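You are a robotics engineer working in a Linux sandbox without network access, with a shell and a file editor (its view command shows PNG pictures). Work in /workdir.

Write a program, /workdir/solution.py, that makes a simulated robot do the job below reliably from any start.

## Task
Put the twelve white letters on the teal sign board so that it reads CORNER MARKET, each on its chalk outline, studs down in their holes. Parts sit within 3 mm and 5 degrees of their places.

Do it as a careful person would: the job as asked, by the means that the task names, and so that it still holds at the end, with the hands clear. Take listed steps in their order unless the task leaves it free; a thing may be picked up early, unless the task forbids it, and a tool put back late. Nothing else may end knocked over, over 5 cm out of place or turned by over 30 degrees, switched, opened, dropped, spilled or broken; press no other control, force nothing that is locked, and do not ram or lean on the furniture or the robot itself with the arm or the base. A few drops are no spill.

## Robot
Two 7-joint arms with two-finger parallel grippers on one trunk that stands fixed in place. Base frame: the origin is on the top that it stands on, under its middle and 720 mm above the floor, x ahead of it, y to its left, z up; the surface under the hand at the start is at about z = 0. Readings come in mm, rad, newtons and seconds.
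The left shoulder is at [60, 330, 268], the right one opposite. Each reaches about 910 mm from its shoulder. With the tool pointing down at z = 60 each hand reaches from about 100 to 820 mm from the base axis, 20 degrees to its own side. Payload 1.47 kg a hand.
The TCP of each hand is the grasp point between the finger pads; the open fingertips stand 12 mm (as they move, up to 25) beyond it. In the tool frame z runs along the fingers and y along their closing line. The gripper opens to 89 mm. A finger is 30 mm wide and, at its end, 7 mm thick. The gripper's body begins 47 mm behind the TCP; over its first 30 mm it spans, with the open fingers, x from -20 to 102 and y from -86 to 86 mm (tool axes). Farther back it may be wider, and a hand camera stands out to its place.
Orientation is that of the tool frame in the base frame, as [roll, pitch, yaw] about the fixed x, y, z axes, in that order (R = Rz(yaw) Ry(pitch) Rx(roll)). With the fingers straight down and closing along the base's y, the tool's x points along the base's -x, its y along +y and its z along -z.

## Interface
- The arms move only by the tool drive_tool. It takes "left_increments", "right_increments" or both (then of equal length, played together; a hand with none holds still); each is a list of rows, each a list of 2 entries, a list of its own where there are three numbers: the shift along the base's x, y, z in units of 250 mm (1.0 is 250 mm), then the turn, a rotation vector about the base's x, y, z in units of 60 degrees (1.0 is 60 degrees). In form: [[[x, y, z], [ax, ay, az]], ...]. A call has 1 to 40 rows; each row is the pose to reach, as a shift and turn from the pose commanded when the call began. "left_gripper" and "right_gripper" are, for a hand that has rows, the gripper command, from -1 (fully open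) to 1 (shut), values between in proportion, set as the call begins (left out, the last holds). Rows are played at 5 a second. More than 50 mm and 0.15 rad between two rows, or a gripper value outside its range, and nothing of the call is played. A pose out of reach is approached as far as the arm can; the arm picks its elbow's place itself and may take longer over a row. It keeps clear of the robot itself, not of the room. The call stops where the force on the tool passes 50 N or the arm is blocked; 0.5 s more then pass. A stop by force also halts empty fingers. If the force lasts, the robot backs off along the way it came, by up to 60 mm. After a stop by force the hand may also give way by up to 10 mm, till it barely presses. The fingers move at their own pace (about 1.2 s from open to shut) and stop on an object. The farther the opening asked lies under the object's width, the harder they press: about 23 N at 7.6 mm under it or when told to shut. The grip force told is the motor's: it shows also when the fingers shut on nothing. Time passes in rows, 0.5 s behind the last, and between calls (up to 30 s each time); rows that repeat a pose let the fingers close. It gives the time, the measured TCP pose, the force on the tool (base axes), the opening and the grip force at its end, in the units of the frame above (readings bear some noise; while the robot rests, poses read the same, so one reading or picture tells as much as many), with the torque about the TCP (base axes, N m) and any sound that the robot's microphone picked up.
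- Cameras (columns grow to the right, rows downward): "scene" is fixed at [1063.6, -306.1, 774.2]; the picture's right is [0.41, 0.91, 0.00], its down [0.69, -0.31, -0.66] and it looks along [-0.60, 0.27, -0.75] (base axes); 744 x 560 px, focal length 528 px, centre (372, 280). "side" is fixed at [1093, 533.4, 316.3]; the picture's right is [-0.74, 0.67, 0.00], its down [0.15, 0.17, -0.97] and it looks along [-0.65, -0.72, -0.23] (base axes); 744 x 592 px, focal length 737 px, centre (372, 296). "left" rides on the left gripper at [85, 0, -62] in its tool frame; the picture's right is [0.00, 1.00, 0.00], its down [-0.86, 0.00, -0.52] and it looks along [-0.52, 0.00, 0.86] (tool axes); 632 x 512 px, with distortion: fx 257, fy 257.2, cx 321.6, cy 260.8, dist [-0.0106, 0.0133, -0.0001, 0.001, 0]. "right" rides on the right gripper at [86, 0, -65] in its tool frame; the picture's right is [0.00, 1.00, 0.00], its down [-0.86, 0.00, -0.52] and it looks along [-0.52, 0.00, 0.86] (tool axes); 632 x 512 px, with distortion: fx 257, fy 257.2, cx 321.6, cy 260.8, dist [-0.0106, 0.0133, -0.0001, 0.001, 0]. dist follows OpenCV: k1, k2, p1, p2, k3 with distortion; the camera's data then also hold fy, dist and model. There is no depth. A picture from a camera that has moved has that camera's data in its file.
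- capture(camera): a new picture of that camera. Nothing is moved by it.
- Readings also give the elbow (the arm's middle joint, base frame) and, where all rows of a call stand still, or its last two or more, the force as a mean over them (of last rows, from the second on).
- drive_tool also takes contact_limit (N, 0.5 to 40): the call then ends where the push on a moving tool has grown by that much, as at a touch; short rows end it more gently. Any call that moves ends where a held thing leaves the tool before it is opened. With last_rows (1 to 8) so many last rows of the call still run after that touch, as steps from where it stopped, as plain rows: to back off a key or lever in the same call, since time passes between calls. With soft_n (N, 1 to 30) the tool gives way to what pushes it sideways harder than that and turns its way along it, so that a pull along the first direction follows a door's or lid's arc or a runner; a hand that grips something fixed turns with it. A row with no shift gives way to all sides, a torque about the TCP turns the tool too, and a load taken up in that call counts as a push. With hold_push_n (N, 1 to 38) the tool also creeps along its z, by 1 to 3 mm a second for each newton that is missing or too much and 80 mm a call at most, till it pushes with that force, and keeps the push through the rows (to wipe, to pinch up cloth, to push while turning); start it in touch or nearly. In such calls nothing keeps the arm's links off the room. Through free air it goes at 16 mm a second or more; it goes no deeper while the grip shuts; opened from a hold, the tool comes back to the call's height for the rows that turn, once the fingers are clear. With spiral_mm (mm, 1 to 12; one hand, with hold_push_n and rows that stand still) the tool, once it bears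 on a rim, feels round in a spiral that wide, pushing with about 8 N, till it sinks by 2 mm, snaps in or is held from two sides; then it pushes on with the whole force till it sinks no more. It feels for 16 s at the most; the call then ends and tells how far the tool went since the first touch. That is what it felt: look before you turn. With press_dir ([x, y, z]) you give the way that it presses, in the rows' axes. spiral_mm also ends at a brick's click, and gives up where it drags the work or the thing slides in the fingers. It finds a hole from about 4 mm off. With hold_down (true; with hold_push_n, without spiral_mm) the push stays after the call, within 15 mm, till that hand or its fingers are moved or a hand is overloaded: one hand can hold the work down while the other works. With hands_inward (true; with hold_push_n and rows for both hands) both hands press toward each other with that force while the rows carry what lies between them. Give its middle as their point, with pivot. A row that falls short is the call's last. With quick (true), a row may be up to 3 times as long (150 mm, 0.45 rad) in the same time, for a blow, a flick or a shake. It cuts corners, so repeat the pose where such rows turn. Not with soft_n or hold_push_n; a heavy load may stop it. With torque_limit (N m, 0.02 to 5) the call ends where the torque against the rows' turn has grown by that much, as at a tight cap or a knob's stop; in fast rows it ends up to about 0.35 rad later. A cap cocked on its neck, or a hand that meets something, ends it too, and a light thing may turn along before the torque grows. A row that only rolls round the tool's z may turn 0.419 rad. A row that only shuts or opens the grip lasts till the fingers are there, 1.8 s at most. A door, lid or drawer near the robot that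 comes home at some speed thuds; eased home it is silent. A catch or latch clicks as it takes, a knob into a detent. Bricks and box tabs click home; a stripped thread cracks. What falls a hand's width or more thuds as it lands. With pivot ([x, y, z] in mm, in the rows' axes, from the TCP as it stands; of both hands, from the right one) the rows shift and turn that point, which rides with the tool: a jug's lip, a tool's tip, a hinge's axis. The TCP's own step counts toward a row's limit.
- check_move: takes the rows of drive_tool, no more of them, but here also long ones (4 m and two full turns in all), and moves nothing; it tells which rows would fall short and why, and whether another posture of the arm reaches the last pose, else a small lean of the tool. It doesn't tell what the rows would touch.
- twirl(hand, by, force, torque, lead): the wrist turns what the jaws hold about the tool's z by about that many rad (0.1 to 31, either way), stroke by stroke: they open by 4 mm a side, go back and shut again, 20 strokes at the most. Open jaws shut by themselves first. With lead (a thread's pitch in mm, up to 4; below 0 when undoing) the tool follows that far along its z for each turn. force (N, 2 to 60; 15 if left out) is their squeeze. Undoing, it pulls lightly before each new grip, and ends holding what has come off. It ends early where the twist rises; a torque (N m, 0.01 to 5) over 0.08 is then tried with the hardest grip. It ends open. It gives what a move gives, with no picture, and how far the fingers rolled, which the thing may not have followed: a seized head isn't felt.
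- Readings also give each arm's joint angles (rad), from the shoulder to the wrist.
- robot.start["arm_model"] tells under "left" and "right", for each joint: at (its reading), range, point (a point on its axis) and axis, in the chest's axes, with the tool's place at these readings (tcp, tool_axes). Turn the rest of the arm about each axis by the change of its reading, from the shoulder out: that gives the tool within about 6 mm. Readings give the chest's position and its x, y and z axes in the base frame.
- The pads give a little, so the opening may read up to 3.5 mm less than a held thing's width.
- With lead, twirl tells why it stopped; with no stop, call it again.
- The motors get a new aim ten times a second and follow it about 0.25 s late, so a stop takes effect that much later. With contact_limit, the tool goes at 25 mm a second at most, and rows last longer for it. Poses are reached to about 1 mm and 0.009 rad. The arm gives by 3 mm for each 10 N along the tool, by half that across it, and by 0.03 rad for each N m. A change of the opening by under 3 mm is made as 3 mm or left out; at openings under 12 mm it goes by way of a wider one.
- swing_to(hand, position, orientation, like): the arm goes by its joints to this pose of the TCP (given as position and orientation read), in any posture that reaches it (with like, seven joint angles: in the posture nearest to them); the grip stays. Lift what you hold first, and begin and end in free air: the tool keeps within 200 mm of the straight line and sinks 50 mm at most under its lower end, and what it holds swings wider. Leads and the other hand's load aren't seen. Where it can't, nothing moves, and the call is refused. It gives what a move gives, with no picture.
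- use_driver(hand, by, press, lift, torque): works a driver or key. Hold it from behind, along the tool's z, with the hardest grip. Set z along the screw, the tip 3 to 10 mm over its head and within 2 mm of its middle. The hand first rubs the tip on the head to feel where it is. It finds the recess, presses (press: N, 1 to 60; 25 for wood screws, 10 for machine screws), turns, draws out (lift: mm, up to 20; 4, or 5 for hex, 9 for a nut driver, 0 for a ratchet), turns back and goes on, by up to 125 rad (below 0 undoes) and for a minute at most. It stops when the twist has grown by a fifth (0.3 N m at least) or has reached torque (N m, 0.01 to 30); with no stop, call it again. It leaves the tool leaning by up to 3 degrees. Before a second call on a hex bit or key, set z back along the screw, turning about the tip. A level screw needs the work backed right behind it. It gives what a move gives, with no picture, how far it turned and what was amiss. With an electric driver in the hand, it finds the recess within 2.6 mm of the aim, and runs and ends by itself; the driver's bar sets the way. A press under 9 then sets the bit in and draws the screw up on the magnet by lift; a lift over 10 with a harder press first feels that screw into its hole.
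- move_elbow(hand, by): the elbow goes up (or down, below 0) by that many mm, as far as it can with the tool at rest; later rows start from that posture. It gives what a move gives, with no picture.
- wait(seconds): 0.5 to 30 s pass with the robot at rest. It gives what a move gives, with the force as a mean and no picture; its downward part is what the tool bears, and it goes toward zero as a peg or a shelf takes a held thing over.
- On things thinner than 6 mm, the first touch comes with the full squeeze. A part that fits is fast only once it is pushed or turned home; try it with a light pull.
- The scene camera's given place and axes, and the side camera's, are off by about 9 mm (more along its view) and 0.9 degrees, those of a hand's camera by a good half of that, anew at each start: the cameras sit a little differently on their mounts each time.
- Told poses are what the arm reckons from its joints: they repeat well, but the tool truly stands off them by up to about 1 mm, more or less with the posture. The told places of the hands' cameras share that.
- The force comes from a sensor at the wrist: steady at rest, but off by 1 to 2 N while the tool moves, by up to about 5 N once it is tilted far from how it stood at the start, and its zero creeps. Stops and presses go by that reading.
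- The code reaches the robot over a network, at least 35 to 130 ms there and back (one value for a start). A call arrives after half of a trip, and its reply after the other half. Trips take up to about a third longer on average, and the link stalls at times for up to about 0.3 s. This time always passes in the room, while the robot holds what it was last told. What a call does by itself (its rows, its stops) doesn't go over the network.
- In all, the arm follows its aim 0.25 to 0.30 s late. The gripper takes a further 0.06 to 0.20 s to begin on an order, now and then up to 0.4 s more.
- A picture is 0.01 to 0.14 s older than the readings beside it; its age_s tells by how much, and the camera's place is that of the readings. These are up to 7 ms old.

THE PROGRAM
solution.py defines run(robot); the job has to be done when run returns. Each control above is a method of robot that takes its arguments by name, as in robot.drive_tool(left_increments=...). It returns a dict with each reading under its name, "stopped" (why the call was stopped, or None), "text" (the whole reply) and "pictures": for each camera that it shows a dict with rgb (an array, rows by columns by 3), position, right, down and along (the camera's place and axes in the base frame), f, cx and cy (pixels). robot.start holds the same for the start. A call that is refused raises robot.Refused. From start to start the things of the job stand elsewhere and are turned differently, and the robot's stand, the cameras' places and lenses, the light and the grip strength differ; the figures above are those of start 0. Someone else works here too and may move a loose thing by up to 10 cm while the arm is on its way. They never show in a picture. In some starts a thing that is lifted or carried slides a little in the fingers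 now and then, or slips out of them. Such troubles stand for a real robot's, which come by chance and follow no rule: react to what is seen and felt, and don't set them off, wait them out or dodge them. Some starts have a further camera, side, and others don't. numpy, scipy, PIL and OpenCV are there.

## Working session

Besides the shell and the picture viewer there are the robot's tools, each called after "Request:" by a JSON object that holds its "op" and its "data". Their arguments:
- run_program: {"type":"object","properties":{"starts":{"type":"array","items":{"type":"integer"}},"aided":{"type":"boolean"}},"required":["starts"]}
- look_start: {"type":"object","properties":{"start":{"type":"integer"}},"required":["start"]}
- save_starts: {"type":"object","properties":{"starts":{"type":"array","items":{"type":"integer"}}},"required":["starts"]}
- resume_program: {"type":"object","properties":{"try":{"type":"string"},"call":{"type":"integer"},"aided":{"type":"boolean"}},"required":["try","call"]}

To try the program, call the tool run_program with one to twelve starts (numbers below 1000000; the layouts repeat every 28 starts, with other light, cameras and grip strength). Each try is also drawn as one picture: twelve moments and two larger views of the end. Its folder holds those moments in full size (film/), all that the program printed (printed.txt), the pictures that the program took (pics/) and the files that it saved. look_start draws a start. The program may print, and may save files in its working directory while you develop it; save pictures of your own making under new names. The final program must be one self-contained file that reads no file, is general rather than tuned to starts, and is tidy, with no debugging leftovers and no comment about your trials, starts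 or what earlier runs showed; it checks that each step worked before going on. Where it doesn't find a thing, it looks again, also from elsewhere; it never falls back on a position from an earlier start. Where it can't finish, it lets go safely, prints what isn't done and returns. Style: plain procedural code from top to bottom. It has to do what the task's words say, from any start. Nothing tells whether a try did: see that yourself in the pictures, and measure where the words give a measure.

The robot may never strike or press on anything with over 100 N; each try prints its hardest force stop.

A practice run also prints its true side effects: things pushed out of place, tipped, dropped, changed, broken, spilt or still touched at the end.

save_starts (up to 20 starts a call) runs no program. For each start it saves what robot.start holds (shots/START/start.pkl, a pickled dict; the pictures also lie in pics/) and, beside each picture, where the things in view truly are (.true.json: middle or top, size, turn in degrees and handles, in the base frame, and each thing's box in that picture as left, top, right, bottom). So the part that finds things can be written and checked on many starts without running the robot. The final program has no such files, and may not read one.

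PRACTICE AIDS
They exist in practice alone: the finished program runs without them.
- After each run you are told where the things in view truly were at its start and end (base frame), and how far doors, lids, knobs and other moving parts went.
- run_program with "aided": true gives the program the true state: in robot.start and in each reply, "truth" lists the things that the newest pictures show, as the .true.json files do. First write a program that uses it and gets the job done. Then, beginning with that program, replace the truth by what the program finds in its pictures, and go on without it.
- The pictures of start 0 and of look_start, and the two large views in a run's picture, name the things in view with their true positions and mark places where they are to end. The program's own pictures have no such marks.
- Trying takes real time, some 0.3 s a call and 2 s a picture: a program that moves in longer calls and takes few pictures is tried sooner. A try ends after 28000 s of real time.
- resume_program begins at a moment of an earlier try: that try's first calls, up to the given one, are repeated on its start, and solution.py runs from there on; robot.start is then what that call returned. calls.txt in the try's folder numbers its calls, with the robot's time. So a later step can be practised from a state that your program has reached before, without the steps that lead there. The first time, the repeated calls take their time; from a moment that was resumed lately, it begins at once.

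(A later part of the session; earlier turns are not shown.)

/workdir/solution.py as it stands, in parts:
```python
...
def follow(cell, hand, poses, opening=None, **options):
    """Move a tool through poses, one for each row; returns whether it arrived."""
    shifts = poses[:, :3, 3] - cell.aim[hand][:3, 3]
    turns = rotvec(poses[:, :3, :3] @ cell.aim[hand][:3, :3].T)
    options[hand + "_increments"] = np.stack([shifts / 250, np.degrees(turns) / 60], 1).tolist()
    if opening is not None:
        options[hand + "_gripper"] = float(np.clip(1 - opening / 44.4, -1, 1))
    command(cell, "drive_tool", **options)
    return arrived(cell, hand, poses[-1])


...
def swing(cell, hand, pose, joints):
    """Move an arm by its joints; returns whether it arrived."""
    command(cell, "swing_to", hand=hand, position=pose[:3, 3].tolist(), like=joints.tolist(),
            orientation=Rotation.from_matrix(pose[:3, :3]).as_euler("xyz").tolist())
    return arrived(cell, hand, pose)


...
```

View /workdir/runs/017_start1033/film.png

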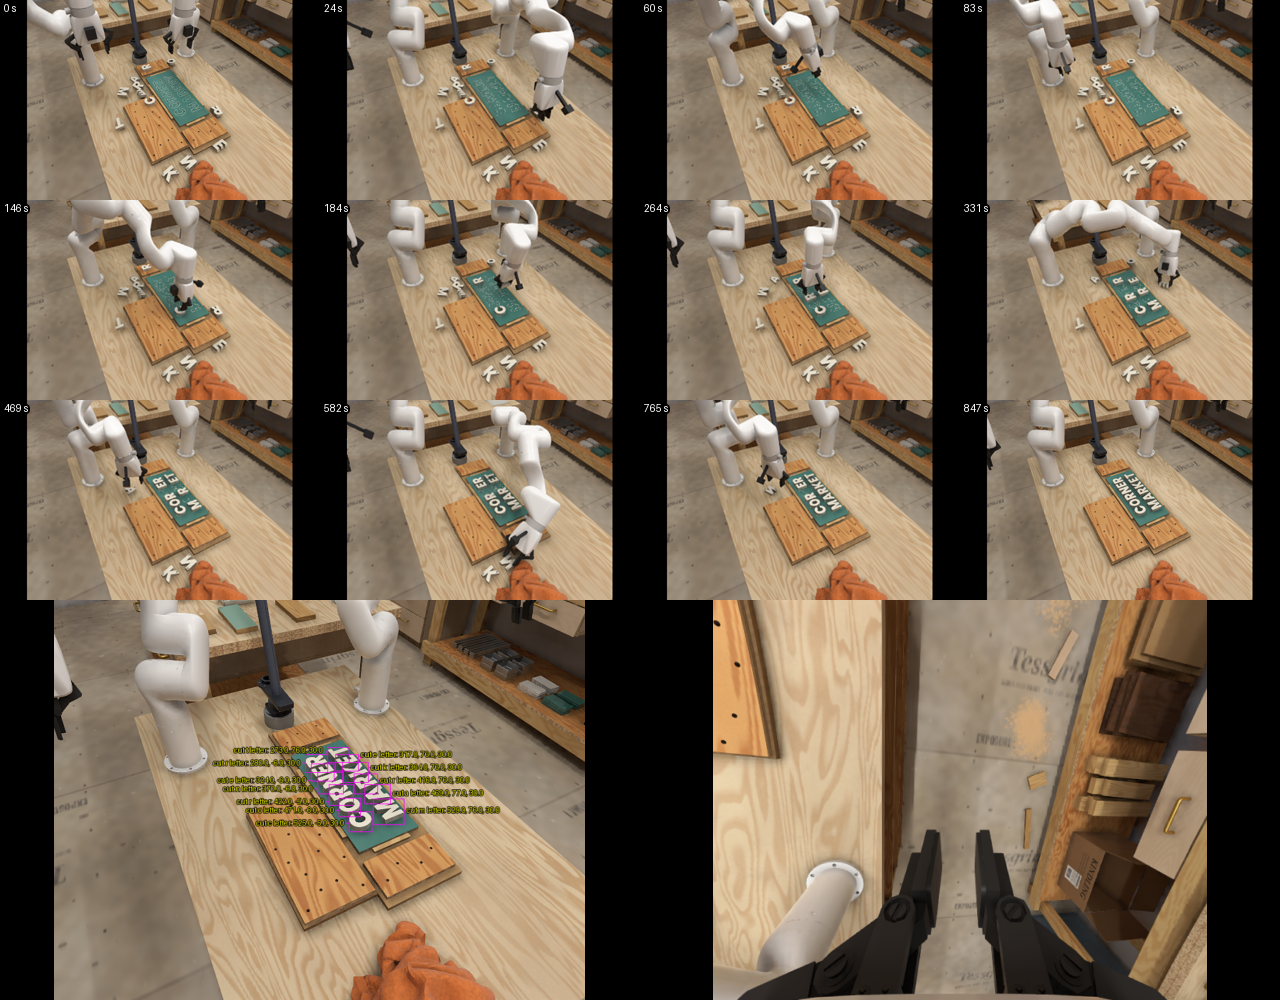

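Request:
{"op": "run_program", "data": {"starts": [1014,1016,1018,1021,1024,1025,1026,1027]}}

```text
start 1014: the program ran to its end; ended at 641 s after 373 calls; force stops 0; side effects: none; picture: runs/018_start1014/film.png
truly, at the start (base frame, mm): cut c letter middle [401.0, -113.0, 30.0], turned 180.0 degrees; cut o letter middle [176.0, -163.0, 14.0], turned -139.0 degrees; cut r letter middle [501.0, -287.0, 14.0], turned 160.0 degrees; cut n letter middle [418.0, -292.0, 14.0], turned 165.0 degrees; cut e letter middle [729.0, -146.0, 13.0], turned -5.0 degrees; cut r letter middle [804.0, 94.0, 14.0], turned 5.0 degrees; cut m letter middle [573.0, -113.0, 30.0], turned 180.0 degrees; cut a letter middle [306.0, -137.0, 12.0], turned 47.0 degrees; cut r letter middle [133.0, -12.0, 30.0], turned -180.0 degrees; cut k letter middle [329.0, -254.0, 13.0], turned 133.0 degrees; cut e letter middle [672.0, 170.0, 13.0], turned 63.0 degrees; cut t letter middle [708.0, -263.0, 14.0], turned -61.0 degrees; sign board middle [405.0, 36.0, 20.0], turned 180.0 degrees; sign jig board middle [405.0, -54.0, 13.0], turned 180.0 degrees
truly, at the end (base frame, mm): cut c letter middle [526.0, -4.0, 30.0], turned 180.0 degrees; cut o letter middle [472.0, -5.0, 30.0], turned 180.0 degrees; cut r letter middle [423.0, -5.0, 30.0], turned 180.0 degrees; cut n letter middle [372.0, -4.0, 30.0], turned -180.0 degrees; cut e letter middle [325.0, -5.0, 30.0], turned 180.0 degrees; cut r letter middle [417.0, 77.0, 30.0], turned -179.0 degrees; cut m letter middle [531.0, 77.0, 30.0], turned 180.0 degrees; cut a letter middle [470.0, 77.0, 30.0], turned 180.0 degrees; cut r letter middle [280.0, -5.0, 30.0], turned 180.0 degrees; cut k letter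 middle [366.0, 78.0, 30.0], turned 180.0 degrees; cut e letter middle [319.0, 77.0, 30.0], turned 180.0 degrees; cut t letter middle [274.0, 78.0, 30.0], turned -180.0 degrees
All letters are set.

start 1016: the program ran to its end; ended at 513 s after 296 calls; force stops 0; side effects: none; picture: runs/018_start1016/film.png
truly, at the start (base frame, mm): cut c letter middle [401.0, -113.0, 30.0], turned 180.0 degrees; cut o letter middle [126.0, -91.0, 13.0], turned 71.0 degrees; cut r letter middle [294.0, -152.0, 14.0], turned 104.0 degrees; cut n letter middle [744.0, -147.0, 14.0], turned 55.0 degrees; cut e letter middle [573.0, -201.0, 30.0], turned 90.0 degrees; cut r letter middle [675.0, 37.0, 30.0], turned 124.0 degrees; cut m letter middle [646.0, -286.0, 14.0], turned 2.0 degrees; cut a letter middle [444.0, -318.0, 12.0], turned -90.0 degrees; cut r letter middle [218.0, -107.0, 14.0], turned 27.0 degrees; cut k letter middle [724.0, -234.0, 20.0], turned -179.0 degrees; cut e letter middle [746.0, 161.0, 13.0], turned 71.0 degrees; cut t letter middle [487.0, -113.0, 30.0], turned 90.0 degrees; sign board middle [405.0, 36.0, 20.0], turned 180.0 degrees; sign jig board middle [405.0, -54.0, 13.0], turned 180.0 degrees
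truly, at the end (base frame, mm): cut c letter middle [526.0, -5.0, 30.0], turned -180.0 degrees; cut o letter middle [472.0, -5.0, 30.0], turned 179.0 degrees; cut r letter middle [416.0, 77.0, 30.0], turned -180.0 degrees; cut n letter middle [372.0, -5.0, 30.0], turned 180.0 degrees; cut e letter middle [319.0, 77.0, 30.0], turned -180.0 degrees; cut r letter middle [423.0, -5.0, 30.0], turned 180.0 degrees; cut m letter middle [530.0, 77.0, 30.0], turned 180.0 degrees; cut a letter middle [470.0, 77.0, 30.0], turned -180.0 degrees; cut r letter middle [280.0, -5.0, 30.0], turned -180.0 degrees; cut k letter middle [365.0, 77.0, 30.0], turned -179.0 degrees; cut e letter middle [325.0, -5.0, 30.0], turned -180.0 degrees; cut t letter middle [274.0, 77.0, 30.0], turned -179.0 degrees
All letters are set.

start 1018: the program ran to its end; ended at 512 s after 298 calls; force stops 0; side effects: none; picture: runs/018_start1018/film.png
truly, at the start (base frame, mm): cut c letter middle [401.0, -113.0, 30.0], turned 180.0 degrees; cut o letter middle [210.0, -130.0, 14.0], turned 101.0 degrees; cut r letter middle [377.0, -278.0, 16.0], turned 137.0 degrees; cut n letter middle [714.0, -92.0, 22.0], turned -104.0 degrees; cut e letter middle [302.0, -195.0, 13.0], turned 36.0 degrees; cut r letter middle [772.0, 24.0, 13.0], turned -81.0 degrees; cut m letter middle [736.0, -179.0, 14.0], turned -81.0 degrees; cut a letter middle [749.0, -272.0, 12.0], turned -13.0 degrees; cut r letter middle [131.0, 174.0, 14.0], turned 28.0 degrees; cut k letter middle [480.0, -284.0, 14.0], turned -110.0 degrees; cut e letter middle [655.0, 171.0, 13.0], turned 86.0 degrees; cut t letter middle [487.0, -113.0, 30.0], turned 90.0 degrees; sign board middle [405.0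, 36.0, 20.0], turned 180.0 degrees; sign jig board middle [405.0, -54.0, 13.0], turned 180.0 degrees
truly, at the end (base frame, mm): cut c letter middle [526.0, -5.0, 30.0], turned 179.0 degrees; cut o letter middle [472.0, -6.0, 30.0], turned 180.0 degrees; cut r letter middle [416.0, 76.0, 30.0], turned -180.0 degrees; cut n letter middle [371.0, -5.0, 30.0], turned 0.0 degrees; cut e letter middle [325.0, -5.0, 30.0], turned 180.0 degrees; cut r letter middle [422.0, -5.0, 30.0], turned 180.0 degrees; cut m letter middle [531.0, 76.0, 30.0], turned -180.0 degrees; cut a letter middle [470.0, 77.0, 30.0], turned 180.0 degrees; cut r letter middle [280.0, -5.0, 30.0], turned 180.0 degrees; cut k letter middle [366.0, 76.0, 30.0], turned 180.0 degrees; cut e letter middle [319.0, 77.0, 30.0], turned 180.0 degrees; cut t letter middle [274.0, 77.0, 30.0], turned 179.0 degrees
All letters are set.

start 1021: the program ran to its end; ended at 549 s after 328 calls; force stops 0; side effects: none; picture: runs/018_start1021/film.png
truly, at the start (base frame, mm): cut c letter middle [401.0, -113.0, 30.0], turned 180.0 degrees; cut o letter middle [133.0, -99.0, 14.0], turned 120.0 degrees; cut r letter middle [719.0, -275.0, 14.0], turned 43.0 degrees; cut n letter middle [659.0, -113.0, 30.0], turned 180.0 degrees; cut e letter middle [573.0, -201.0, 30.0], turned 90.0 degrees; cut r letter middle [760.0, 54.0, 23.0], turned -144.0 degrees; cut m letter middle [516.0, -282.0, 14.0], turned 73.0 degrees; cut a letter middle [327.0, -225.0, 12.0], turned -7.0 degrees; cut r letter middle [272.0, -116.0, 14.0], turned -40.0 degrees; cut k letter middle [659.0, -201.0, 30.0], turned 180.0 degrees; cut e letter middle [696.0, 182.0, 13.0], turned -126.0 degrees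; cut t letter middle [487.0, -113.0, 30.0], turned 90.0 degrees; sign board middle [405.0, 36.0, 20.0], turned 180.0 degrees; sign jig board middle [405.0, -54.0, 13.0], turned 180.0 degrees
truly, at the end (base frame, mm): cut c letter middle [527.0, -5.0, 30.0], turned -180.0 degrees; cut o letter middle [473.0, -5.0, 30.0], turned 180.0 degrees; cut r letter middle [280.0, -6.0, 30.0], turned -180.0 degrees; cut n letter middle [372.0, -5.0, 30.0], turned -180.0 degrees; cut e letter middle [324.0, -5.0, 30.0], turned -180.0 degrees; cut r letter middle [417.0, 77.0, 30.0], turned -180.0 degrees; cut m letter middle [531.0, 77.0, 30.0], turned -180.0 degrees; cut a letter middle [471.0, 77.0, 30.0], turned -180.0 degrees; cut r letter middle [422.0, -6.0, 30.0], turned -180.0 degrees; cut k letter middle [366.0, 77.0, 30.0], turned -180.0 degrees; cut e letter middle [318.0, 77.0, 30.0], turned -180.0 degrees; cut t letter middle [274.0, 76.0, 30.0], turned -179.0 degrees
All letters are set.

start 1024: the program ran to its end; ended at 545 s after 298 calls; force stops 0; side effects: none; picture: runs/018_start1024/film.png
truly, at the start (base frame, mm): cut c letter middle [401.0, -113.0, 30.0], turned 180.0 degrees; cut o letter middle [134.0, -90.0, 14.0], turned -91.0 degrees; cut r letter middle [422.0, -286.0, 14.0], turned -66.0 degrees; cut n letter middle [659.0, -113.0, 30.0], turned 180.0 degrees; cut e letter middle [740.0, -121.0, 13.0], turned -75.0 degrees; cut r letter middle [677.0, -12.0, 30.0], turned -180.0 degrees; cut m letter middle [614.0, -290.0, 14.0], turned -80.0 degrees; cut a letter middle [240.0, -137.0, 12.0], turned -88.0 degrees; cut r letter middle [145.0, 172.0, 14.0], turned -11.0 degrees; cut k letter middle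 [729.0, -226.0, 13.0], turned -14.0 degrees; cut e letter middle [580.0, 175.0, 13.0], turned 13.0 degrees; cut t letter middle [520.0, -296.0, 12.0], turned 45.0 degrees; sign board middle [405.0, 36.0, 20.0], turned 180.0 degrees; sign jig board middle [405.0, -54.0, 13.0], turned 180.0 degrees
truly, at the end (base frame, mm): cut c letter middle [526.0, -5.0, 30.0], turned -180.0 degrees; cut o letter middle [472.0, -5.0, 30.0], turned 0.0 degrees; cut r letter middle [422.0, -5.0, 30.0], turned -180.0 degrees; cut n letter middle [371.0, -5.0, 30.0], turned -180.0 degrees; cut e letter middle [324.0, -5.0, 30.0], turned -180.0 degrees; cut r letter middle [416.0, 77.0, 30.0], turned -180.0 degrees; cut m letter middle [530.0, 77.0, 30.0], turned 180.0 degrees; cut a letter middle [470.0, 77.0, 30.0], turned -179.0 degrees; cut r letter middle [281.0, -6.0, 30.0], turned -180.0 degrees; cut k letter middle [365.0, 77.0, 30.0], turned -180.0 degrees; cut e letter middle [318.0, 76.0, 30.0], turned 180.0 degrees; cut t letter middle [274.0, 76.0, 30.0], turned -180.0 degrees
All letters are set.

start 1025: the program ran to its end; ended at 589 s after 344 calls; force stops 0; side effects: none; picture: runs/018_start1025/film.png
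truly, at the start (base frame, mm): cut c letter middle [401.0, -113.0, 30.0], turned 180.0 degrees; cut o letter middle [68.0, 157.0, 13.0], turned 113.0 degrees; cut r letter middle [487.0, -201.0, 30.0], turned -180.0 degrees; cut n letter middle [726.0, -247.0, 15.0], turned 151.0 degrees; cut e letter middle [312.0, -236.0, 13.0], turned -39.0 degrees; cut r letter middle [645.0, 166.0, 17.0], turned 149.0 degrees; cut m letter middle [573.0, -113.0, 30.0], turned 180.0 degrees; cut a letter middle [226.0, -186.0, 12.0], turned 27.0 degrees; cut r letter middle [325.0, -148.0, 14.0], turned 160.0 degrees; cut k letter middle [659.0, -201.0, 30.0], turned 180.0 degrees; cut e letter middle [783.0, 25.0, 14.0], turned -162.0 degrees; cut t letter middle [445.0, -294.0, 12.0], turned -38.0 degrees; sign board middle [405.0, 36.0, 20.0], turned 180.0 degrees; sign jig board middle [405.0, -54.0, 13.0], turned 180.0 degrees
truly, at the end (base frame, mm): cut c letter middle [526.0, -5.0, 30.0], turned -180.0 degrees; cut o letter middle [472.0, -5.0, 30.0], turned 0.0 degrees; cut r letter middle [422.0, -5.0, 30.0], turned -180.0 degrees; cut n letter middle [371.0, -5.0, 30.0], turned -180.0 degrees; cut e letter middle [324.0, -5.0, 30.0], turned 180.0 degrees; cut r letter middle [416.0, 77.0, 30.0], turned 180.0 degrees; cut m letter middle [530.0, 77.0, 30.0], turned -180.0 degrees; cut a letter middle [470.0, 77.0, 30.0], turned 180.0 degrees; cut r letter middle [280.0, -5.0, 30.0], turned 180.0 degrees; cut k letter middle [365.0, 77.0, 30.0], turned 180.0 degrees; cut e letter middle [318.0, 77.0, 30.0], turned 180.0 degrees; cut t letter middle [274.0, 77.0, 30.0], turned 179.0 degrees
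All letters are set.

start 1026: the program ran to its end; ended at 691 s after 407 calls; force stops 0; side effects: none; picture: runs/018_start1026/film.png
truly, at the start (base frame, mm): cut c letter middle [401.0, -113.0, 30.0], turned 180.0 degrees; cut o letter middle [199.0, -126.0, 14.0], turned -66.0 degrees; cut r letter middle [487.0, -201.0, 30.0], turned -180.0 degrees; cut n letter middle [735.0, -128.0, 14.0], turned -91.0 degrees; cut e letter middle [315.0, -117.0, 13.0], turned 142.0 degrees; cut r letter middle [586.0, 178.0, 14.0], turned -166.0 degrees; cut m letter middle [573.0, -113.0, 30.0], turned 180.0 degrees; cut a letter middle [407.0, -281.0, 12.0], turned 98.0 degrees; cut r letter middle [133.0, -12.0, 30.0], turned -180.0 degrees; cut k letter middle [680.0, -284.0, 23.0], turned -11.0 degrees; cut e letter middle [772.0, 81.0, 16.0], turned 112.0 degrees; cut t letter middle [487.0, -113.0, 30.0], turned 90.0 degrees; sign board middle [405.0, 36.0, 20.0], turned 180.0 degrees; sign jig board middle [405.0, -54.0, 13.0], turned 180.0 degrees
truly, at the end (base frame, mm): cut c letter middle [526.0, -5.0, 30.0], turned -180.0 degrees; cut o letter middle [472.0, -5.0, 30.0], turned 0.0 degrees; cut r letter middle [422.0, -5.0, 30.0], turned 180.0 degrees; cut n letter middle [371.0, -5.0, 30.0], turned 0.0 degrees; cut e letter middle [319.0, 77.0, 30.0], turned 180.0 degrees; cut r letter middle [417.0, 77.0, 30.0], turned 180.0 degrees; cut m letter middle [531.0, 77.0, 30.0], turned 180.0 degrees; cut a letter middle [471.0, 77.0, 30.0], turned 180.0 degrees; cut r letter middle [281.0, -4.0, 30.0], turned 180.0 degrees; cut k letter middle [366.0, 77.0, 30.0], turned 180.0 degrees; cut e letter middle [324.0, -4.0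, 30.0], turned 180.0 degrees; cut t letter middle [274.0, 78.0, 30.0], turned 180.0 degrees
All letters are set.

start 1027: the program ran to its end; ended at 595 s after 355 calls; force stops 0; side effects: none; picture: runs/018_start1027/film.png
truly, at the start (base frame, mm): cut c letter middle [401.0, -113.0, 30.0], turned 180.0 degrees; cut o letter middle [126.0, -105.0, 14.0], turned -121.0 degrees; cut r letter middle [224.0, -148.0, 14.0], turned -18.0 degrees; cut n letter middle [708.0, -251.0, 23.0], turned 25.0 degrees; cut e letter middle [794.0, -31.0, 17.0], turned -5.0 degrees; cut r letter middle [714.0, 169.0, 16.0], turned -30.0 degrees; cut m letter middle [322.0, -211.0, 14.0], turned 80.0 degrees; cut a letter middle [401.0, -201.0, 30.0], turned -90.0 degrees; cut r letter middle [133.0, -12.0, 30.0], turned -180.0 degrees; cut k letter middle [439.0, -273.0, 14.0], turned -91.0 degrees; cut e letter middle [806.0, 39.0, 14.0], turned 16.0 degrees; cut t letter middle [487.0, -113.0, 30.0], turned 90.0 degrees; sign board middle [405.0, 36.0, 20.0], turned 180.0 degrees; sign jig board middle [405.0, -54.0, 13.0], turned 180.0 degrees
truly, at the end (base frame, mm): cut c letter middle [526.0, -4.0, 30.0], turned -180.0 degrees; cut o letter middle [473.0, -5.0, 30.0], turned 1.0 degrees; cut r letter middle [417.0, 78.0, 30.0], turned 180.0 degrees; cut n letter middle [372.0, -4.0, 30.0], turned 180.0 degrees; cut e letter middle [318.0, 77.0, 30.0], turned 180.0 degrees; cut r letter middle [423.0, -5.0, 30.0], turned 180.0 degrees; cut m letter middle [531.0, 78.0, 30.0], turned 180.0 degrees; cut a letter middle [471.0, 78.0, 30.0], turned 180.0 degrees; cut r letter middle [280.0, -5.0, 30.0], turned 180.0 degrees; cut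 k letter middle [366.0, 77.0, 30.0], turned 180.0 degrees; cut e letter middle [325.0, -4.0, 30.0], turned -180.0 degrees; cut t letter middle [275.0, 77.0, 30.0], turned 180.0 degrees
All letters are set.
```

Request:
{"op": "run_program", "data": {"starts": [1008,1011,1017,1019,1020,1023]}}

```text
start 1008: the program ran to its end; ended at 484 s after 285 calls; force stops 0; side effects: none; picture: runs/019_start1008/film.png
truly, at the start (base frame, mm): cut c letter middle [451.0, -113.0, 30.0], turned 180.0 degrees; cut o letter middle [349.0, -150.0, 14.0], turned -175.0 degrees; cut r letter middle [537.0, -201.0, 30.0], turned -180.0 degrees; cut n letter middle [789.0, -227.0, 15.0], turned -28.0 degrees; cut e letter middle [508.0, -291.0, 13.0], turned -160.0 degrees; cut r letter middle [811.0, 132.0, 14.0], turned -169.0 degrees; cut m letter middle [623.0, -113.0, 30.0], turned 180.0 degrees; cut a letter middle [451.0, -201.0, 30.0], turned -90.0 degrees; cut r letter middle [251.0, -154.0, 14.0], turned -92.0 degrees; cut k letter middle [707.0, -280.0, 14.0], turned 168.0 degrees; cut e letter middle [640.0, 173.0, 13.0], turned 129.0 degrees; cut t letter middle [339.0, -257.0, 12.0], turned -58.0 degrees; sign board middle [455.0, 36.0, 20.0], turned 180.0 degrees; sign jig board middle [455.0, -54.0, 13.0], turned 180.0 degrees
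truly, at the end (base frame, mm): cut c letter middle [576.0, -5.0, 30.0], turned 180.0 degrees; cut o letter middle [523.0, -5.0, 30.0], turned -179.0 degrees; cut r letter middle [473.0, -5.0, 30.0], turned 180.0 degrees; cut n letter middle [422.0, -5.0, 30.0], turned 0.0 degrees; cut e letter middle [369.0, 77.0, 30.0], turned 180.0 degrees; cut r letter middle [467.0, 77.0, 30.0], turned 180.0 degrees; cut m letter middle [580.0, 77.0, 30.0], turned 180.0 degrees; cut a letter middle [521.0, 77.0, 30.0], turned 180.0 degrees; cut r letter middle [331.0, -5.0, 30.0], turned 180.0 degrees; cut k letter middle [416.0, 77.0, 30.0], turned 180.0 degrees; cut e letter middle [375.0, -4.0, 30.0], turned 180.0 degrees; cut t letter middle [325.0, 77.0, 30.0], turned -179.0 degrees
All letters are set.

start 1011: the program ran to its end; ended at 573 s after 324 calls; force stops 0; side effects: none; picture: runs/019_start1011/film.png
truly, at the start (base frame, mm): cut c letter middle [401.0, -113.0, 30.0], turned 180.0 degrees; cut o letter middle [133.0, 84.0, 30.0], turned -90.0 degrees; cut r letter middle [380.0, -279.0, 14.0], turned -9.0 degrees; cut n letter middle [738.0, -137.0, 14.0], turned -20.0 degrees; cut e letter middle [463.0, -303.0, 13.0], turned 64.0 degrees; cut r letter middle [757.0, 95.0, 21.0], turned -112.0 degrees; cut m letter middle [573.0, -113.0, 30.0], turned 180.0 degrees; cut a letter middle [283.0, -168.0, 12.0], turned -139.0 degrees; cut r letter middle [133.0, -12.0, 30.0], turned -180.0 degrees; cut k letter middle [668.0, -291.0, 23.0], turned -86.0 degrees; cut e letter middle [512.0, 182.0, 13.0], turned -96.0 degrees; cut t letter middle [197.0, -151.0, 12.0], turned 43.0 degrees; sign board middle [405.0, 36.0,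 20.0], turned 180.0 degrees; sign jig board middle [405.0, -54.0, 13.0], turned 180.0 degrees
truly, at the end (base frame, mm): cut c letter middle [526.0, -5.0, 30.0], turned 180.0 degrees; cut o letter middle [472.0, -5.0, 30.0], turned -180.0 degrees; cut r letter middle [416.0, 77.0, 30.0], turned -180.0 degrees; cut n letter middle [371.0, -5.0, 30.0], turned 0.0 degrees; cut e letter middle [318.0, 78.0, 30.0], turned -180.0 degrees; cut r letter middle [422.0, -5.0, 30.0], turned -180.0 degrees; cut m letter middle [531.0, 77.0, 30.0], turned 180.0 degrees; cut a letter middle [470.0, 77.0, 30.0], turned 180.0 degrees; cut r letter middle [280.0, -4.0, 30.0], turned 180.0 degrees; cut k letter middle [366.0, 78.0, 30.0], turned -180.0 degrees; cut e letter middle [324.0, -4.0, 30.0], turned 179.0 degrees; cut t letter middle [274.0, 78.0, 30.0], turned 180.0 degrees
All letters are set.

start 1017: the program ran to its end; ended at 568 s after 329 calls; force stops 0; side effects: none; picture: runs/019_start1017/film.png
truly, at the start (base frame, mm): cut c letter middle [401.0, -113.0, 30.0], turned 180.0 degrees; cut o letter middle [148.0, -108.0, 14.0], turned 103.0 degrees; cut r letter middle [305.0, -152.0, 14.0], turned 93.0 degrees; cut n letter middle [736.0, -210.0, 19.0], turned -42.0 degrees; cut e letter middle [570.0, -275.0, 16.0], turned -17.0 degrees; cut r letter middle [767.0, 65.0, 14.0], turned -1.0 degrees; cut m letter middle [719.0, -43.0, 30.0], turned -8.0 degrees; cut a letter middle [390.0, -294.0, 12.0], turned -79.0 degrees; cut r letter middle [227.0, -183.0, 14.0], turned 92.0 degrees; cut k letter middle [639.0, -275.0, 13.0], turned -174.0 degrees; cut e letter middle [544.0, 187.0, 16.0], turned 174.0 degrees;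 cut t letter middle [315.0, -231.0, 12.0], turned -4.0 degrees; sign board middle [405.0, 36.0, 20.0], turned 180.0 degrees; sign jig board middle [405.0, -54.0, 13.0], turned 180.0 degrees
truly, at the end (base frame, mm): cut c letter middle [526.0, -5.0, 30.0], turned -180.0 degrees; cut o letter middle [472.0, -5.0, 30.0], turned 180.0 degrees; cut r letter middle [422.0, -5.0, 30.0], turned 180.0 degrees; cut n letter middle [371.0, -5.0, 30.0], turned 0.0 degrees; cut e letter middle [324.0, -5.0, 30.0], turned 180.0 degrees; cut r letter middle [416.0, 77.0, 30.0], turned 180.0 degrees; cut m letter middle [530.0, 77.0, 30.0], turned -180.0 degrees; cut a letter middle [470.0, 77.0, 30.0], turned 180.0 degrees; cut r letter middle [280.0, -5.0, 30.0], turned 180.0 degrees; cut k letter middle [365.0, 77.0, 30.0], turned 180.0 degrees; cut e letter middle [318.0, 77.0, 30.0], turned 180.0 degrees; cut t letter middle [274.0, 77.0, 30.0], turned 179.0 degrees
All letters are set.

start 1019: the program ran to its end; ended at 545 s after 315 calls; force stops 0; side effects: none; picture: runs/019_start1019/film.png
truly, at the start (base frame, mm): cut c letter middle [401.0, -113.0, 30.0], turned 180.0 degrees; cut o letter middle [301.0, 172.0, 14.0], turned -37.0 degrees; cut r letter middle [739.0, -98.0, 16.0], turned 143.0 degrees; cut n letter middle [640.0, -283.0, 14.0], turned -111.0 degrees; cut e letter middle [311.0, -263.0, 13.0], turned 6.0 degrees; cut r letter middle [766.0, 50.0, 14.0], turned 148.0 degrees; cut m letter middle [573.0, -113.0, 30.0], turned 180.0 degrees; cut a letter middle [568.0, -307.0, 14.0], turned -104.0 degrees; cut r letter middle [304.0, -96.0, 14.0], turned -179.0 degrees; cut k letter middle [731.0, -253.0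, 14.0], turned -105.0 degrees; cut e letter middle [689.0, 150.0, 20.0], turned -149.0 degrees; cut t letter middle [487.0, -113.0, 30.0], turned 90.0 degrees; sign board middle [405.0, 36.0, 20.0], turned 180.0 degrees; sign jig board middle [405.0, -54.0, 13.0], turned 180.0 degrees
truly, at the end (base frame, mm): cut c letter middle [526.0, -4.0, 30.0], turned 180.0 degrees; cut o letter middle [472.0, -5.0, 30.0], turned 0.0 degrees; cut r letter middle [416.0, 78.0, 30.0], turned -180.0 degrees; cut n letter middle [372.0, -5.0, 30.0], turned 0.0 degrees; cut e letter middle [318.0, 77.0, 30.0], turned 180.0 degrees; cut r letter middle [281.0, -5.0, 30.0], turned -180.0 degrees; cut m letter middle [531.0, 77.0, 30.0], turned 180.0 degrees; cut a letter middle [470.0, 77.0, 30.0], turned -180.0 degrees; cut r letter middle [423.0, -4.0, 30.0], turned -180.0 degrees; cut k letter middle [366.0, 77.0, 30.0], turned 180.0 degrees; cut e letter middle [325.0, -5.0, 30.0], turned 180.0 degrees; cut t letter middle [274.0, 77.0, 30.0], turned 180.0 degrees
All letters are set.

start 1020: the program ran to its end; ended at 601 s after 341 calls; force stops 0; side effects: none; picture: runs/019_start1020/film.png
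truly, at the start (base frame, mm): cut c letter middle [401.0, -113.0, 30.0], turned 180.0 degrees; cut o letter middle [133.0, 84.0, 30.0], turned -90.0 degrees; cut r letter middle [453.0, -286.0, 14.0], turned 30.0 degrees; cut n letter middle [791.0, -62.0, 20.0], turned -19.0 degrees; cut e letter middle [722.0, -176.0, 13.0], turned 0.0 degrees; cut r letter middle [785.0, 148.0, 14.0], turned 1.0 degrees; cut m letter middle [667.0, -302.0, 14.0], turned -43.0 degrees; cut a letter middle [169.0, -146.0, 12.0], turned 65.0 degrees; cut r letter middle [133.0, -12.0, 30.0], turned -180.0 degrees; cut k letter middle [659.0, -201.0, 30.0], turned 180.0 degrees; cut e letter middle [563.0, 185.0, 13.0], turned 160.0 degrees; cut t letter middle [259.0, -170.0, 12.0], turned -139.0 degrees; sign board middle [405.0, 36.0, 20.0], turned 180.0 degrees; sign jig board middle [405.0, -54.0, 13.0], turned 180.0 degrees
truly, at the end (base frame, mm): cut c letter middle [527.0, -5.0, 30.0], turned 180.0 degrees; cut o letter middle [473.0, -5.0, 30.0], turned 0.0 degrees; cut r letter middle [281.0, -5.0, 30.0], turned -180.0 degrees; cut n letter middle [372.0, -4.0, 30.0], turned 180.0 degrees; cut e letter middle [318.0, 77.0, 30.0], turned 180.0 degrees; cut r letter middle [423.0, -4.0, 30.0], turned -180.0 degrees; cut m letter middle [531.0, 78.0, 30.0], turned 180.0 degrees; cut a letter middle [471.0, 77.0, 30.0], turned 180.0 degrees; cut r letter middle [417.0, 77.0, 30.0], turned 180.0 degrees; cut k letter middle [366.0, 78.0, 30.0], turned -180.0 degrees; cut e letter middle [325.0, -4.0, 30.0], turned 180.0 degrees; cut t letter middle [275.0, 78.0, 30.0], turned -180.0 degrees
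All letters are set.

start 1023: the program ran to its end; ended at 577 s after 326 calls; force stops 0; side effects: none; picture: runs/019_start1023/film.png
truly, at the start (base frame, mm): cut c letter middle [401.0, -113.0, 30.0], turned 180.0 degrees; cut o letter middle [160.0, 168.0, 13.0], turned 151.0 degrees; cut r letter middle [473.0, -313.0, 14.0], turned -101.0 degrees; cut n letter middle [734.0, -104.0, 21.0], turned 124.0 degrees; cut e letter middle [330.0, -103.0, 13.0], turned 142.0 degrees; cut r letter middle [691.0, 185.0, 14.0], turned 95.0 degrees; cut m letter middle [642.0, -305.0, 14.0], turned -46.0 degrees; cut a letter middle [401.0, -201.0, 30.0], turned -90.0 degrees; cut r letter middle [128.0, -72.0, 22.0], turned 40.0 degrees; cut k letter middle [389.0, -292.0, 14.0], turned -172.0 degrees; cut e letter middle [762.0, 40.0, 20.0], turned 27.0 degrees; cut t letter middle [283.0, -252.0, 12.0], turned -68.0 degrees; sign board middle [405.0, 36.0, 20.0], turned 180.0 degrees; sign jig board middle [405.0, -54.0, 13.0], turned 180.0 degrees; orange t-shirt middle [928.0, -117.0, 44.0], its own corners (two of the hem, then the upper outer ends) [[920.0, -23.0, 3.0], [946.0, -127.0, 2.0], [799.0, -36.0, 12.0], [987.0, -48.0, 1.0]], the middle of its top edge [896.0, -227.0, 5.0], 12% lying open
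truly, at the end (base frame, mm): cut c letter middle [526.0, -4.0, 30.0], turned -180.0 degrees; cut o letter middle [472.0, -4.0, 30.0], turned -179.0 degrees; cut r letter middle [280.0, -5.0, 30.0], turned 180.0 degrees; cut n letter middle [371.0, -4.0, 30.0], turned 180.0 degrees; cut e letter middle [318.0, 77.0, 30.0], turned -180.0 degrees; cut r letter middle [422.0, -5.0, 30.0], turned -180.0 degrees; cut m letter middle [530.0, 78.0, 30.0], turned -180.0 degrees; cut a letter middle [470.0, 78.0, 30.0], turned 180.0 degrees; cut r letter middle [416.0, 77.0, 30.0], turned 180.0 degrees; cut k letter middle [364.0, 78.0, 30.0], turned -180.0 degrees; cut e letter middle [323.0, -5.0, 30.0], turned -180.0 degrees; cut t letter middle [273.0, 77.0, 30.0], turned 180.0 degrees
All letters are set.
```

Request:
{"op": "run_program", "data": {"starts": [1028,1029,1031,1032,1034,1035]}}

```text
start 1028: the program ran to its end; ended at 559 s after 322 calls; force stops 0; side effects: none; picture: runs/020_start1028/film.png
truly, at the start (base frame, mm): cut c letter middle [401.0, -113.0, 30.0], turned 180.0 degrees; cut o letter middle [173.0, -106.0, 14.0], turned 176.0 degrees; cut r letter middle [373.0, -278.0, 14.0], turned -173.0 degrees; cut n letter middle [650.0, -52.0, 30.0], turned 108.0 degrees; cut e letter middle [573.0, -201.0, 30.0], turned 90.0 degrees; cut r letter middle [776.0, 72.0, 14.0], turned 34.0 degrees; cut m letter middle [697.0, -287.0, 14.0], turned 21.0 degrees; cut a letter middle [273.0, -86.0, 12.0], turned 73.0 degrees; cut r letter middle [48.0, 137.0, 14.0], turned -19.0 degrees; cut k letter middle [438.0, -278.0, 14.0], turned -80.0 degrees; cut e letter middle [649.0, 161.0, 20.0], turned -7.0 degrees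; cut t letter middle [244.0, -164.0, 12.0], turned 124.0 degrees; sign board middle [405.0, 36.0, 20.0], turned 180.0 degrees; sign jig board middle [405.0, -54.0, 13.0], turned 180.0 degrees
truly, at the end (base frame, mm): cut c letter middle [527.0, -5.0, 30.0], turned 180.0 degrees; cut o letter middle [472.0, -5.0, 30.0], turned -179.0 degrees; cut r letter middle [280.0, -5.0, 30.0], turned -180.0 degrees; cut n letter middle [371.0, -5.0, 30.0], turned 180.0 degrees; cut e letter middle [319.0, 77.0, 30.0], turned 180.0 degrees; cut r letter middle [422.0, -5.0, 30.0], turned -180.0 degrees; cut m letter middle [531.0, 77.0, 30.0], turned -180.0 degrees; cut a letter middle [471.0, 77.0, 30.0], turned 180.0 degrees; cut r letter middle [416.0, 77.0, 30.0], turned 180.0 degrees; cut k letter middle [366.0, 77.0, 30.0], turned 180.0 degrees; cut e letter middle [324.0, -5.0, 30.0], turned 180.0 degrees; cut t letter middle [275.0, 77.0, 30.0], turned -180.0 degrees
All letters are set.

start 1029: the program ran to its end; ended at 492 s after 292 calls; force stops 0; side effects: none; picture: runs/020_start1029/film.png
truly, at the start (base frame, mm): cut c letter middle [451.0, -113.0, 30.0], turned 180.0 degrees; cut o letter middle [245.0, -175.0, 14.0], turned 18.0 degrees; cut r letter middle [797.0, -108.0, 14.0], turned -178.0 degrees; cut n letter middle [786.0, -265.0, 14.0], turned -89.0 degrees; cut e letter middle [424.0, -286.0, 13.0], turned 36.0 degrees; cut r letter middle [710.0, 156.0, 14.0], turned -100.0 degrees; cut m letter middle [529.0, -302.0, 14.0], turned -113.0 degrees; cut a letter middle [371.0, -161.0, 12.0], turned -28.0 degrees; cut r letter middle [261.0, -98.0, 14.0], turned -116.0 degrees; cut k letter middle [716.0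, -302.0, 14.0], turned 93.0 degrees; cut e letter middle [588.0, 166.0, 13.0], turned -91.0 degrees; cut t letter middle [537.0, -113.0, 30.0], turned 90.0 degrees; sign board middle [455.0, 36.0, 20.0], turned 180.0 degrees; sign jig board middle [455.0, -54.0, 13.0], turned 180.0 degrees
truly, at the end (base frame, mm): cut c letter middle [576.0, -6.0, 30.0], turned -180.0 degrees; cut o letter middle [522.0, -6.0, 30.0], turned 0.0 degrees; cut r letter middle [330.0, -6.0, 30.0], turned -180.0 degrees; cut n letter middle [421.0, -5.0, 30.0], turned 0.0 degrees; cut e letter middle [368.0, 77.0, 30.0], turned -180.0 degrees; cut r letter middle [466.0, 77.0, 30.0], turned 180.0 degrees; cut m letter middle [580.0, 77.0, 30.0], turned -180.0 degrees; cut a letter middle [520.0, 77.0, 30.0], turned -180.0 degrees; cut r letter middle [472.0, -6.0, 30.0], turned 180.0 degrees; cut k letter middle [415.0, 77.0, 30.0], turned -180.0 degrees; cut e letter middle [374.0, -5.0, 30.0], turned -180.0 degrees; cut t letter middle [324.0, 76.0, 30.0], turned -179.0 degrees
All letters are set.

start 1031: the program ran to its end; ended at 510 s after 284 calls; force stops 0; side effects: none; picture: runs/020_start1031/film.png
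truly, at the start (base frame, mm): cut c letter middle [401.0, -113.0, 30.0], turned 180.0 degrees; cut o letter middle [145.0, 166.0, 14.0], turned -36.0 degrees; cut r letter middle [315.0, -106.0, 14.0], turned 8.0 degrees; cut n letter middle [733.0, -131.0, 19.0], turned 157.0 degrees; cut e letter middle [314.0, -173.0, 13.0], turned -108.0 degrees; cut r letter middle [638.0, 179.0, 14.0], turned 105.0 degrees; cut m letter middle [573.0, -113.0, 30.0], turned 180.0 degrees; cut a letter middle [643.0, -287.0, 12.0], turned -4.0 degrees; cut r letter middle [166.0, -108.0, 14.0], turned -58.0 degrees; cut k letter middle [721.0, -236.0, 20.0], turned 178.0 degrees; cut e letter middle [765.0, 111.0, 13.0], turned -18.0 degrees; cut t letter middle [494.0, -280.0, 12.0], turned 1.0 degrees; sign board middle [405.0, 36.0, 20.0], turned 180.0 degrees; sign jig board middle [405.0, -54.0, 13.0], turned 180.0 degrees
truly, at the end (base frame, mm): cut c letter middle [525.0, -5.0, 30.0], turned -180.0 degrees; cut o letter middle [471.0, -5.0, 30.0], turned -180.0 degrees; cut r letter middle [422.0, -5.0, 30.0], turned 180.0 degrees; cut n letter middle [370.0, -5.0, 30.0], turned -180.0 degrees; cut e letter middle [324.0, -5.0, 30.0], turned 180.0 degrees; cut r letter middle [416.0, 77.0, 30.0], turned 180.0 degrees; cut m letter middle [530.0, 77.0, 30.0], turned 180.0 degrees; cut a letter middle [470.0, 77.0, 30.0], turned 180.0 degrees; cut r letter middle [279.0, -5.0, 30.0], turned 180.0 degrees; cut k letter middle [364.0, 77.0, 30.0], turned -180.0 degrees; cut e letter middle [318.0, 77.0, 30.0], turned 180.0 degrees; cut t letter middle [274.0, 78.0, 30.0], turned -180.0 degrees
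All letters are set.

start 1032: the program ran to its end; ended at 810 s after 492 calls; force stops 0; side effects: none; picture: runs/020_start1032/film.png
truly, at the start (base frame, mm): cut c letter middle [451.0, -113.0, 30.0], turned -180.0 degrees; cut o letter middle [248.0, -110.0, 14.0], turned -158.0 degrees; cut r letter middle [519.0, -259.0, 18.0], turned -122.0 degrees; cut n letter middle [709.0, -113.0, 30.0], turned -180.0 degrees; cut e letter middle [429.0, -288.0, 16.0], turned 162.0 degrees; cut r letter middle [834.0, -45.0, 18.0], turned -15.0 degrees; cut m letter middle [623.0, -113.0, 30.0], turned -180.0 degrees; cut a letter middle [359.0, -144.0, 16.0], turned 111.0 degrees; cut r letter middle [183.0, -12.0, 30.0], turned -180.0 degrees; cut k letter middle [717.0, -276.0, 16.0], turned 170.0 degrees; cut e letter middle [792.0, 153.0, 14.0], turned 42.0 degrees; cut t letter middle [826.0, -111.0, 16.0], turned -172.0 degrees; sign board middle [455.0, 36.0, 20.0], turned -180.0 degrees; sign jig board middle [455.0, -54.0, 13.0], turned -180.0 degrees
truly, at the end (base frame, mm): cut c letter middle [576.0, -6.0, 30.0], turned -180.0 degrees; cut o letter middle [522.0, -5.0, 30.0], turned 180.0 degrees; cut r letter middle [472.0, -6.0, 30.0], turned 180.0 degrees; cut n letter middle [421.0, -5.0, 30.0], turned 180.0 degrees; cut e letter middle [374.0, -6.0, 30.0], turned 180.0 degrees; cut r letter middle [466.0, 76.0, 30.0], turned 180.0 degrees; cut m letter middle [580.0, 77.0, 30.0], turned -180.0 degrees; cut a letter middle [520.0, 77.0, 30.0], turned -180.0 degrees; cut r letter middle [330.0, -6.0, 30.0], turned 180.0 degrees; cut k letter middle [415.0, 76.0, 30.0], turned 180.0 degrees; cut e letter middle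 [368.0, 76.0, 30.0], turned 180.0 degrees; cut t letter middle [324.0, 76.0, 30.0], turned -180.0 degrees
All letters are set.

start 1034: the program ran to its end; ended at 450 s after 265 calls; force stops 0; side effects: none; picture: runs/020_start1034/film.png
truly, at the start (base frame, mm): cut c letter middle [401.0, -113.0, 30.0], turned 180.0 degrees; cut o letter middle [133.0, 84.0, 30.0], turned -90.0 degrees; cut r letter middle [487.0, -201.0, 30.0], turned -180.0 degrees; cut n letter middle [659.0, -113.0, 30.0], turned 180.0 degrees; cut e letter middle [475.0, -283.0, 13.0], turned 49.0 degrees; cut r letter middle [677.0, -12.0, 30.0], turned -180.0 degrees; cut m letter middle [573.0, -113.0, 30.0], turned 180.0 degrees; cut a letter middle [311.0, -104.0, 12.0], turned 52.0 degrees; cut r letter middle [278.0, -215.0, 14.0], turned 52.0 degrees; cut k letter middle [735.0, -194.0, 15.0], turned -163.0 degrees; cut e letter middle [589.0, 170.0, 13.0], turned 60.0 degrees; cut t letter middle [655.0, -275.0, 12.0], turned 112.0 degrees; sign board middle [405.0, 36.0, 20.0], turned 180.0 degrees; sign jig board middle [405.0, -54.0, 13.0], turned 180.0 degrees
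truly, at the end (base frame, mm): cut c letter middle [526.0, -5.0, 30.0], turned -180.0 degrees; cut o letter middle [473.0, -4.0, 30.0], turned 180.0 degrees; cut r letter middle [423.0, -5.0, 30.0], turned 180.0 degrees; cut n letter middle [372.0, -5.0, 30.0], turned -180.0 degrees; cut e letter middle [324.0, -5.0, 30.0], turned 180.0 degrees; cut r letter middle [417.0, 77.0, 30.0], turned -180.0 degrees; cut m letter middle [530.0, 77.0, 30.0], turned -180.0 degrees; cut a letter middle [471.0, 77.0, 30.0], turned -180.0 degrees; cut r letter middle [280.0, -5.0, 30.0], turned -180.0 degrees; cut k letter middle [365.0, 77.0, 30.0], turned 180.0 degrees; cut e letter middle [318.0, 77.0, 30.0], turned 180.0 degrees; cut t letter middle [275.0, 77.0, 30.0], turned 180.0 degrees
All letters are set.

start 1035: the program ran to its end; ended at 597 s after 345 calls; force stops 0; side effects: none; picture: runs/020_start1035/film.png
truly, at the start (base frame, mm): cut c letter middle [401.0, -113.0, 30.0], turned 180.0 degrees; cut o letter middle [79.0, 189.0, 14.0], turned 109.0 degrees; cut r letter middle [487.0, -201.0, 30.0], turned -180.0 degrees; cut n letter middle [659.0, -113.0, 30.0], turned 180.0 degrees; cut e letter middle [397.0, -290.0, 13.0], turned -114.0 degrees; cut r letter middle [771.0, 127.0, 13.0], turned -2.0 degrees; cut m letter middle [511.0, -301.0, 14.0], turned -26.0 degrees; cut a letter middle [234.0, -100.0, 12.0], turned 98.0 degrees; cut r letter middle [133.0, -12.0, 30.0], turned -180.0 degrees; cut k letter middle [734.0, -253.0, 13.0], turned -109.0 degrees; cut e letter middle [521.0, 174.0, 13.0], turned -53.0 degrees; cut t letter middle [737.0, -147.0, 12.0], turned 96.0 degrees; sign board middle [405.0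, 36.0, 20.0], turned 180.0 degrees; sign jig board middle [405.0, -54.0, 13.0], turned 180.0 degrees
truly, at the end (base frame, mm): cut c letter middle [526.0, -5.0, 30.0], turned -180.0 degrees; cut o letter middle [473.0, -4.0, 30.0], turned -179.0 degrees; cut r letter middle [423.0, -5.0, 30.0], turned 180.0 degrees; cut n letter middle [372.0, -5.0, 30.0], turned -180.0 degrees; cut e letter middle [325.0, -5.0, 30.0], turned -180.0 degrees; cut r letter middle [417.0, 77.0, 30.0], turned -180.0 degrees; cut m letter middle [531.0, 77.0, 30.0], turned -180.0 degrees; cut a letter middle [471.0, 77.0, 30.0], turned -180.0 degrees; cut r letter middle [281.0, -5.0, 30.0], turned -180.0 degrees; cut k letter middle [366.0, 77.0, 30.0], turned 180.0 degrees; cut e letter middle [319.0, 77.0, 30.0], turned -180.0 degrees; cut t letter middle [274.0, 77.0, 30.0], turned 180.0 degrees
All letters are set.
```

```bash
cd /workdir && cmp solution.py dev/final_v1.txt && echo same; ls runs/020_start1032/pics | head -8; ls runs/020_start1032/pics | wc -l; cat runs/020_start1032/pics/$(ls runs/020_start1032/pics | grep json | sed -n 60p) | head -c 700; echo; awk '{print $4}' runs/020_start1032/calls.txt | sed 's/drive_tool/d/;s/swing_to/s/;s/capture/C /' | tr -d '\n'; echo; sed -n 100,112p runs/020_start1032/calls.txt
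```

```text
same
000_left.json
000_left.png
000_right.json
000_right.png
000_scene.json
000_scene.png
000_side.json
000_side.png
296
{"position": [524.9, 76.6, 153.4], "right": [-0.0015, -0.9999, -0.0123], "down": [-0.6899, -0.0079, 0.7238], "along": [-0.724, 0.0095, -0.6898], "f": 257.0, "cx": 321.6, "cy": 260.8, "fy": 257.2, "dist": [-0.0106, 0.0133, -0.0001, 0.001, 0], "model": "radial", "age_s": 0.047}
dssC sC sC sC sC sC sC sC sC sC sC sC sC sC sC dssC sC sC sC sC sC sC sC sC sC sC sC sC sC dsC ddddC dC dddddC sC ddddC dC ddddddC sC ddddC dC ddddddC dssC ddddC ddC ddddddC sC ddddC dC dddddC sC ddddC dC ddddddC ssC ddddC dC ddddddC dssC ddddC dC dddddC dssC dsC sC sC sC dsC dsC sC sC sC dsC ddddC dC ddddddC sC ddddC ddC dddddC sssC ddddC dC dddddC ssC ddddC ddddsC sC sC sC ssC ddddC ddC dddddC dsssC ddddC ddC dddddC ssC ddddC dC dddddC dssC ddddC ddddsC sC sC sC dssC ddddC ddC dddddC dsC ddddC ddC dddddC ssC ddddC dC dddddC ssC ddddC dC ddddddC ssC sssC sC sC sC dsC ddddC dC dddddC sC ddddC dC dddddC dsC sC sC sC sC sC sC sC s
100 178.5 s drive_tool
101 178.6 s capture
102 181.3 s drive_tool
103 181.4 s capture
104 182.7 s drive_tool
105 184.3 s drive_tool
106 186.8 s drive_tool
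107 189.2 s drive_tool
108 190.8 s drive_tool
109 192.3 s drive_tool
110 192.4 s capture
111 199.1 s drive_tool
112 201.5 s swing_to
```

```bash
cd /workdir && cat > /tmp/r1.py <<'EOF'
import glob,re,pickle
ev=[]
for r in sorted(glob.glob('runs/0[12][7890]_start10??')):
    L=[l.split() for l in open(r+'/calls.txt')]
    seg=[];cur=''
    for l in L:
        k={'drive_tool':'d','swing_to':'s','capture':'C'}.get(l[3],'?')
        if k=='C': seg.append((cur,int(l[0]))); cur=''
        else: cur+=k
    i=30; out=[]
    # skip survey
    while 'dddd' not in seg[i][0]: i+=1
    first=i
    while i<len(seg):
        j=i
        while j<len(seg) and seg[j][0].endswith('s'): j+=1
        if j-i>=3 and j<len(seg): out.append((i,j))
        i=max(j,i+1)
    print(r[-4:],'survey',first-1,'|',' ; '.join(' '.join(s+'C' for s,_ in seg[i-2:i])+' >> '+' '.join(s+'C' for s,_ in seg[i:j])+' @%d'%i for i,j in out))
    ev+=[(r,i,j,seg) for i,j in out]
pickle.dump(ev,open('/tmp/ev.pkl','wb'))
EOF
python3 /tmp/r1.py; ls runs/020_start1032/pics | sed -n 9,16p
```

```text
1009 survey 32 | dC dddC >> dsC sC sC sC ssC @56 ; dC dddddC >> dsC sC sC sC dssC @88
1010 survey 29 | dC ddddddC >> sC dsC sC sC sC ssC @65 ; dsssC ddddC >> ddddsC sC sC sC dsC @88
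1012 survey 29 | 
1013 survey 29 | dC ddddddC >> sC dsC sC sC sC dsC @41 ; dC dddddC >> ssC dddddddsC sC sC sC dsC @86
1015 survey 29 | dsssC ddddC >> ddddsC sC ssC sC dsC @55
1022 survey 29 | dC dddddC >> dsC dddddddsC sC sC sC dsC @50 ; sC ddddC >> dddsC sC sC sC sssC @77
1030 survey 29 | 
1033 survey 29 | dsssC ddddC >> dddddddssC sC sC dsssC dsC @93
1014 survey 29 | 
1016 survey 29 | 
1018 survey 29 | 
1021 survey 29 | sC ddddC >> ddddssC sC sC sC dsC @49
1024 survey 29 | 
1025 survey 29 | ddC dddddC >> dssC dssC sC sC sC dsC @81
1026 survey 29 | dssC ddddC >> dddsC ssC sC sC dsC @72 ; sC ddddC >> ddddsC ssC sC sC ssC @82
1027 survey 29 | dC dddddC >> dssC dddddddsC sC sC sC dsC @73
1008 survey 29 | dC dddddC >> sC dsC sC sC sC dsC @53
1011 survey 29 | sC ddddC >> ddddsC sC ssC sC dsC @39 ; dssssC ddddC >> dddssC sC sC sC dsC @73
1017 survey 29 | 
1019 survey 29 | 
1020 survey 29 | 
1023 survey 32 | 
1028 survey 29 | 
1029 survey 29 | 
1031 survey 29 | 
1032 survey 29 | dC dddddC >> dssC dsC sC sC sC dsC dsC sC sC sC dsC @61 ; ssC ddddC >> ddddsC sC sC sC ssC @85 ; dssC ddddC >> ddddsC sC sC sC dssC @103 ; dC ddddddC >> ssC sssC sC sC sC dsC @123
1034 survey 29 | 
1035 survey 32 | 
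005_left.json
005_left.png
008_left.json
008_left.png
010_left.json
010_left.png
013_left.json
013_left.png
```

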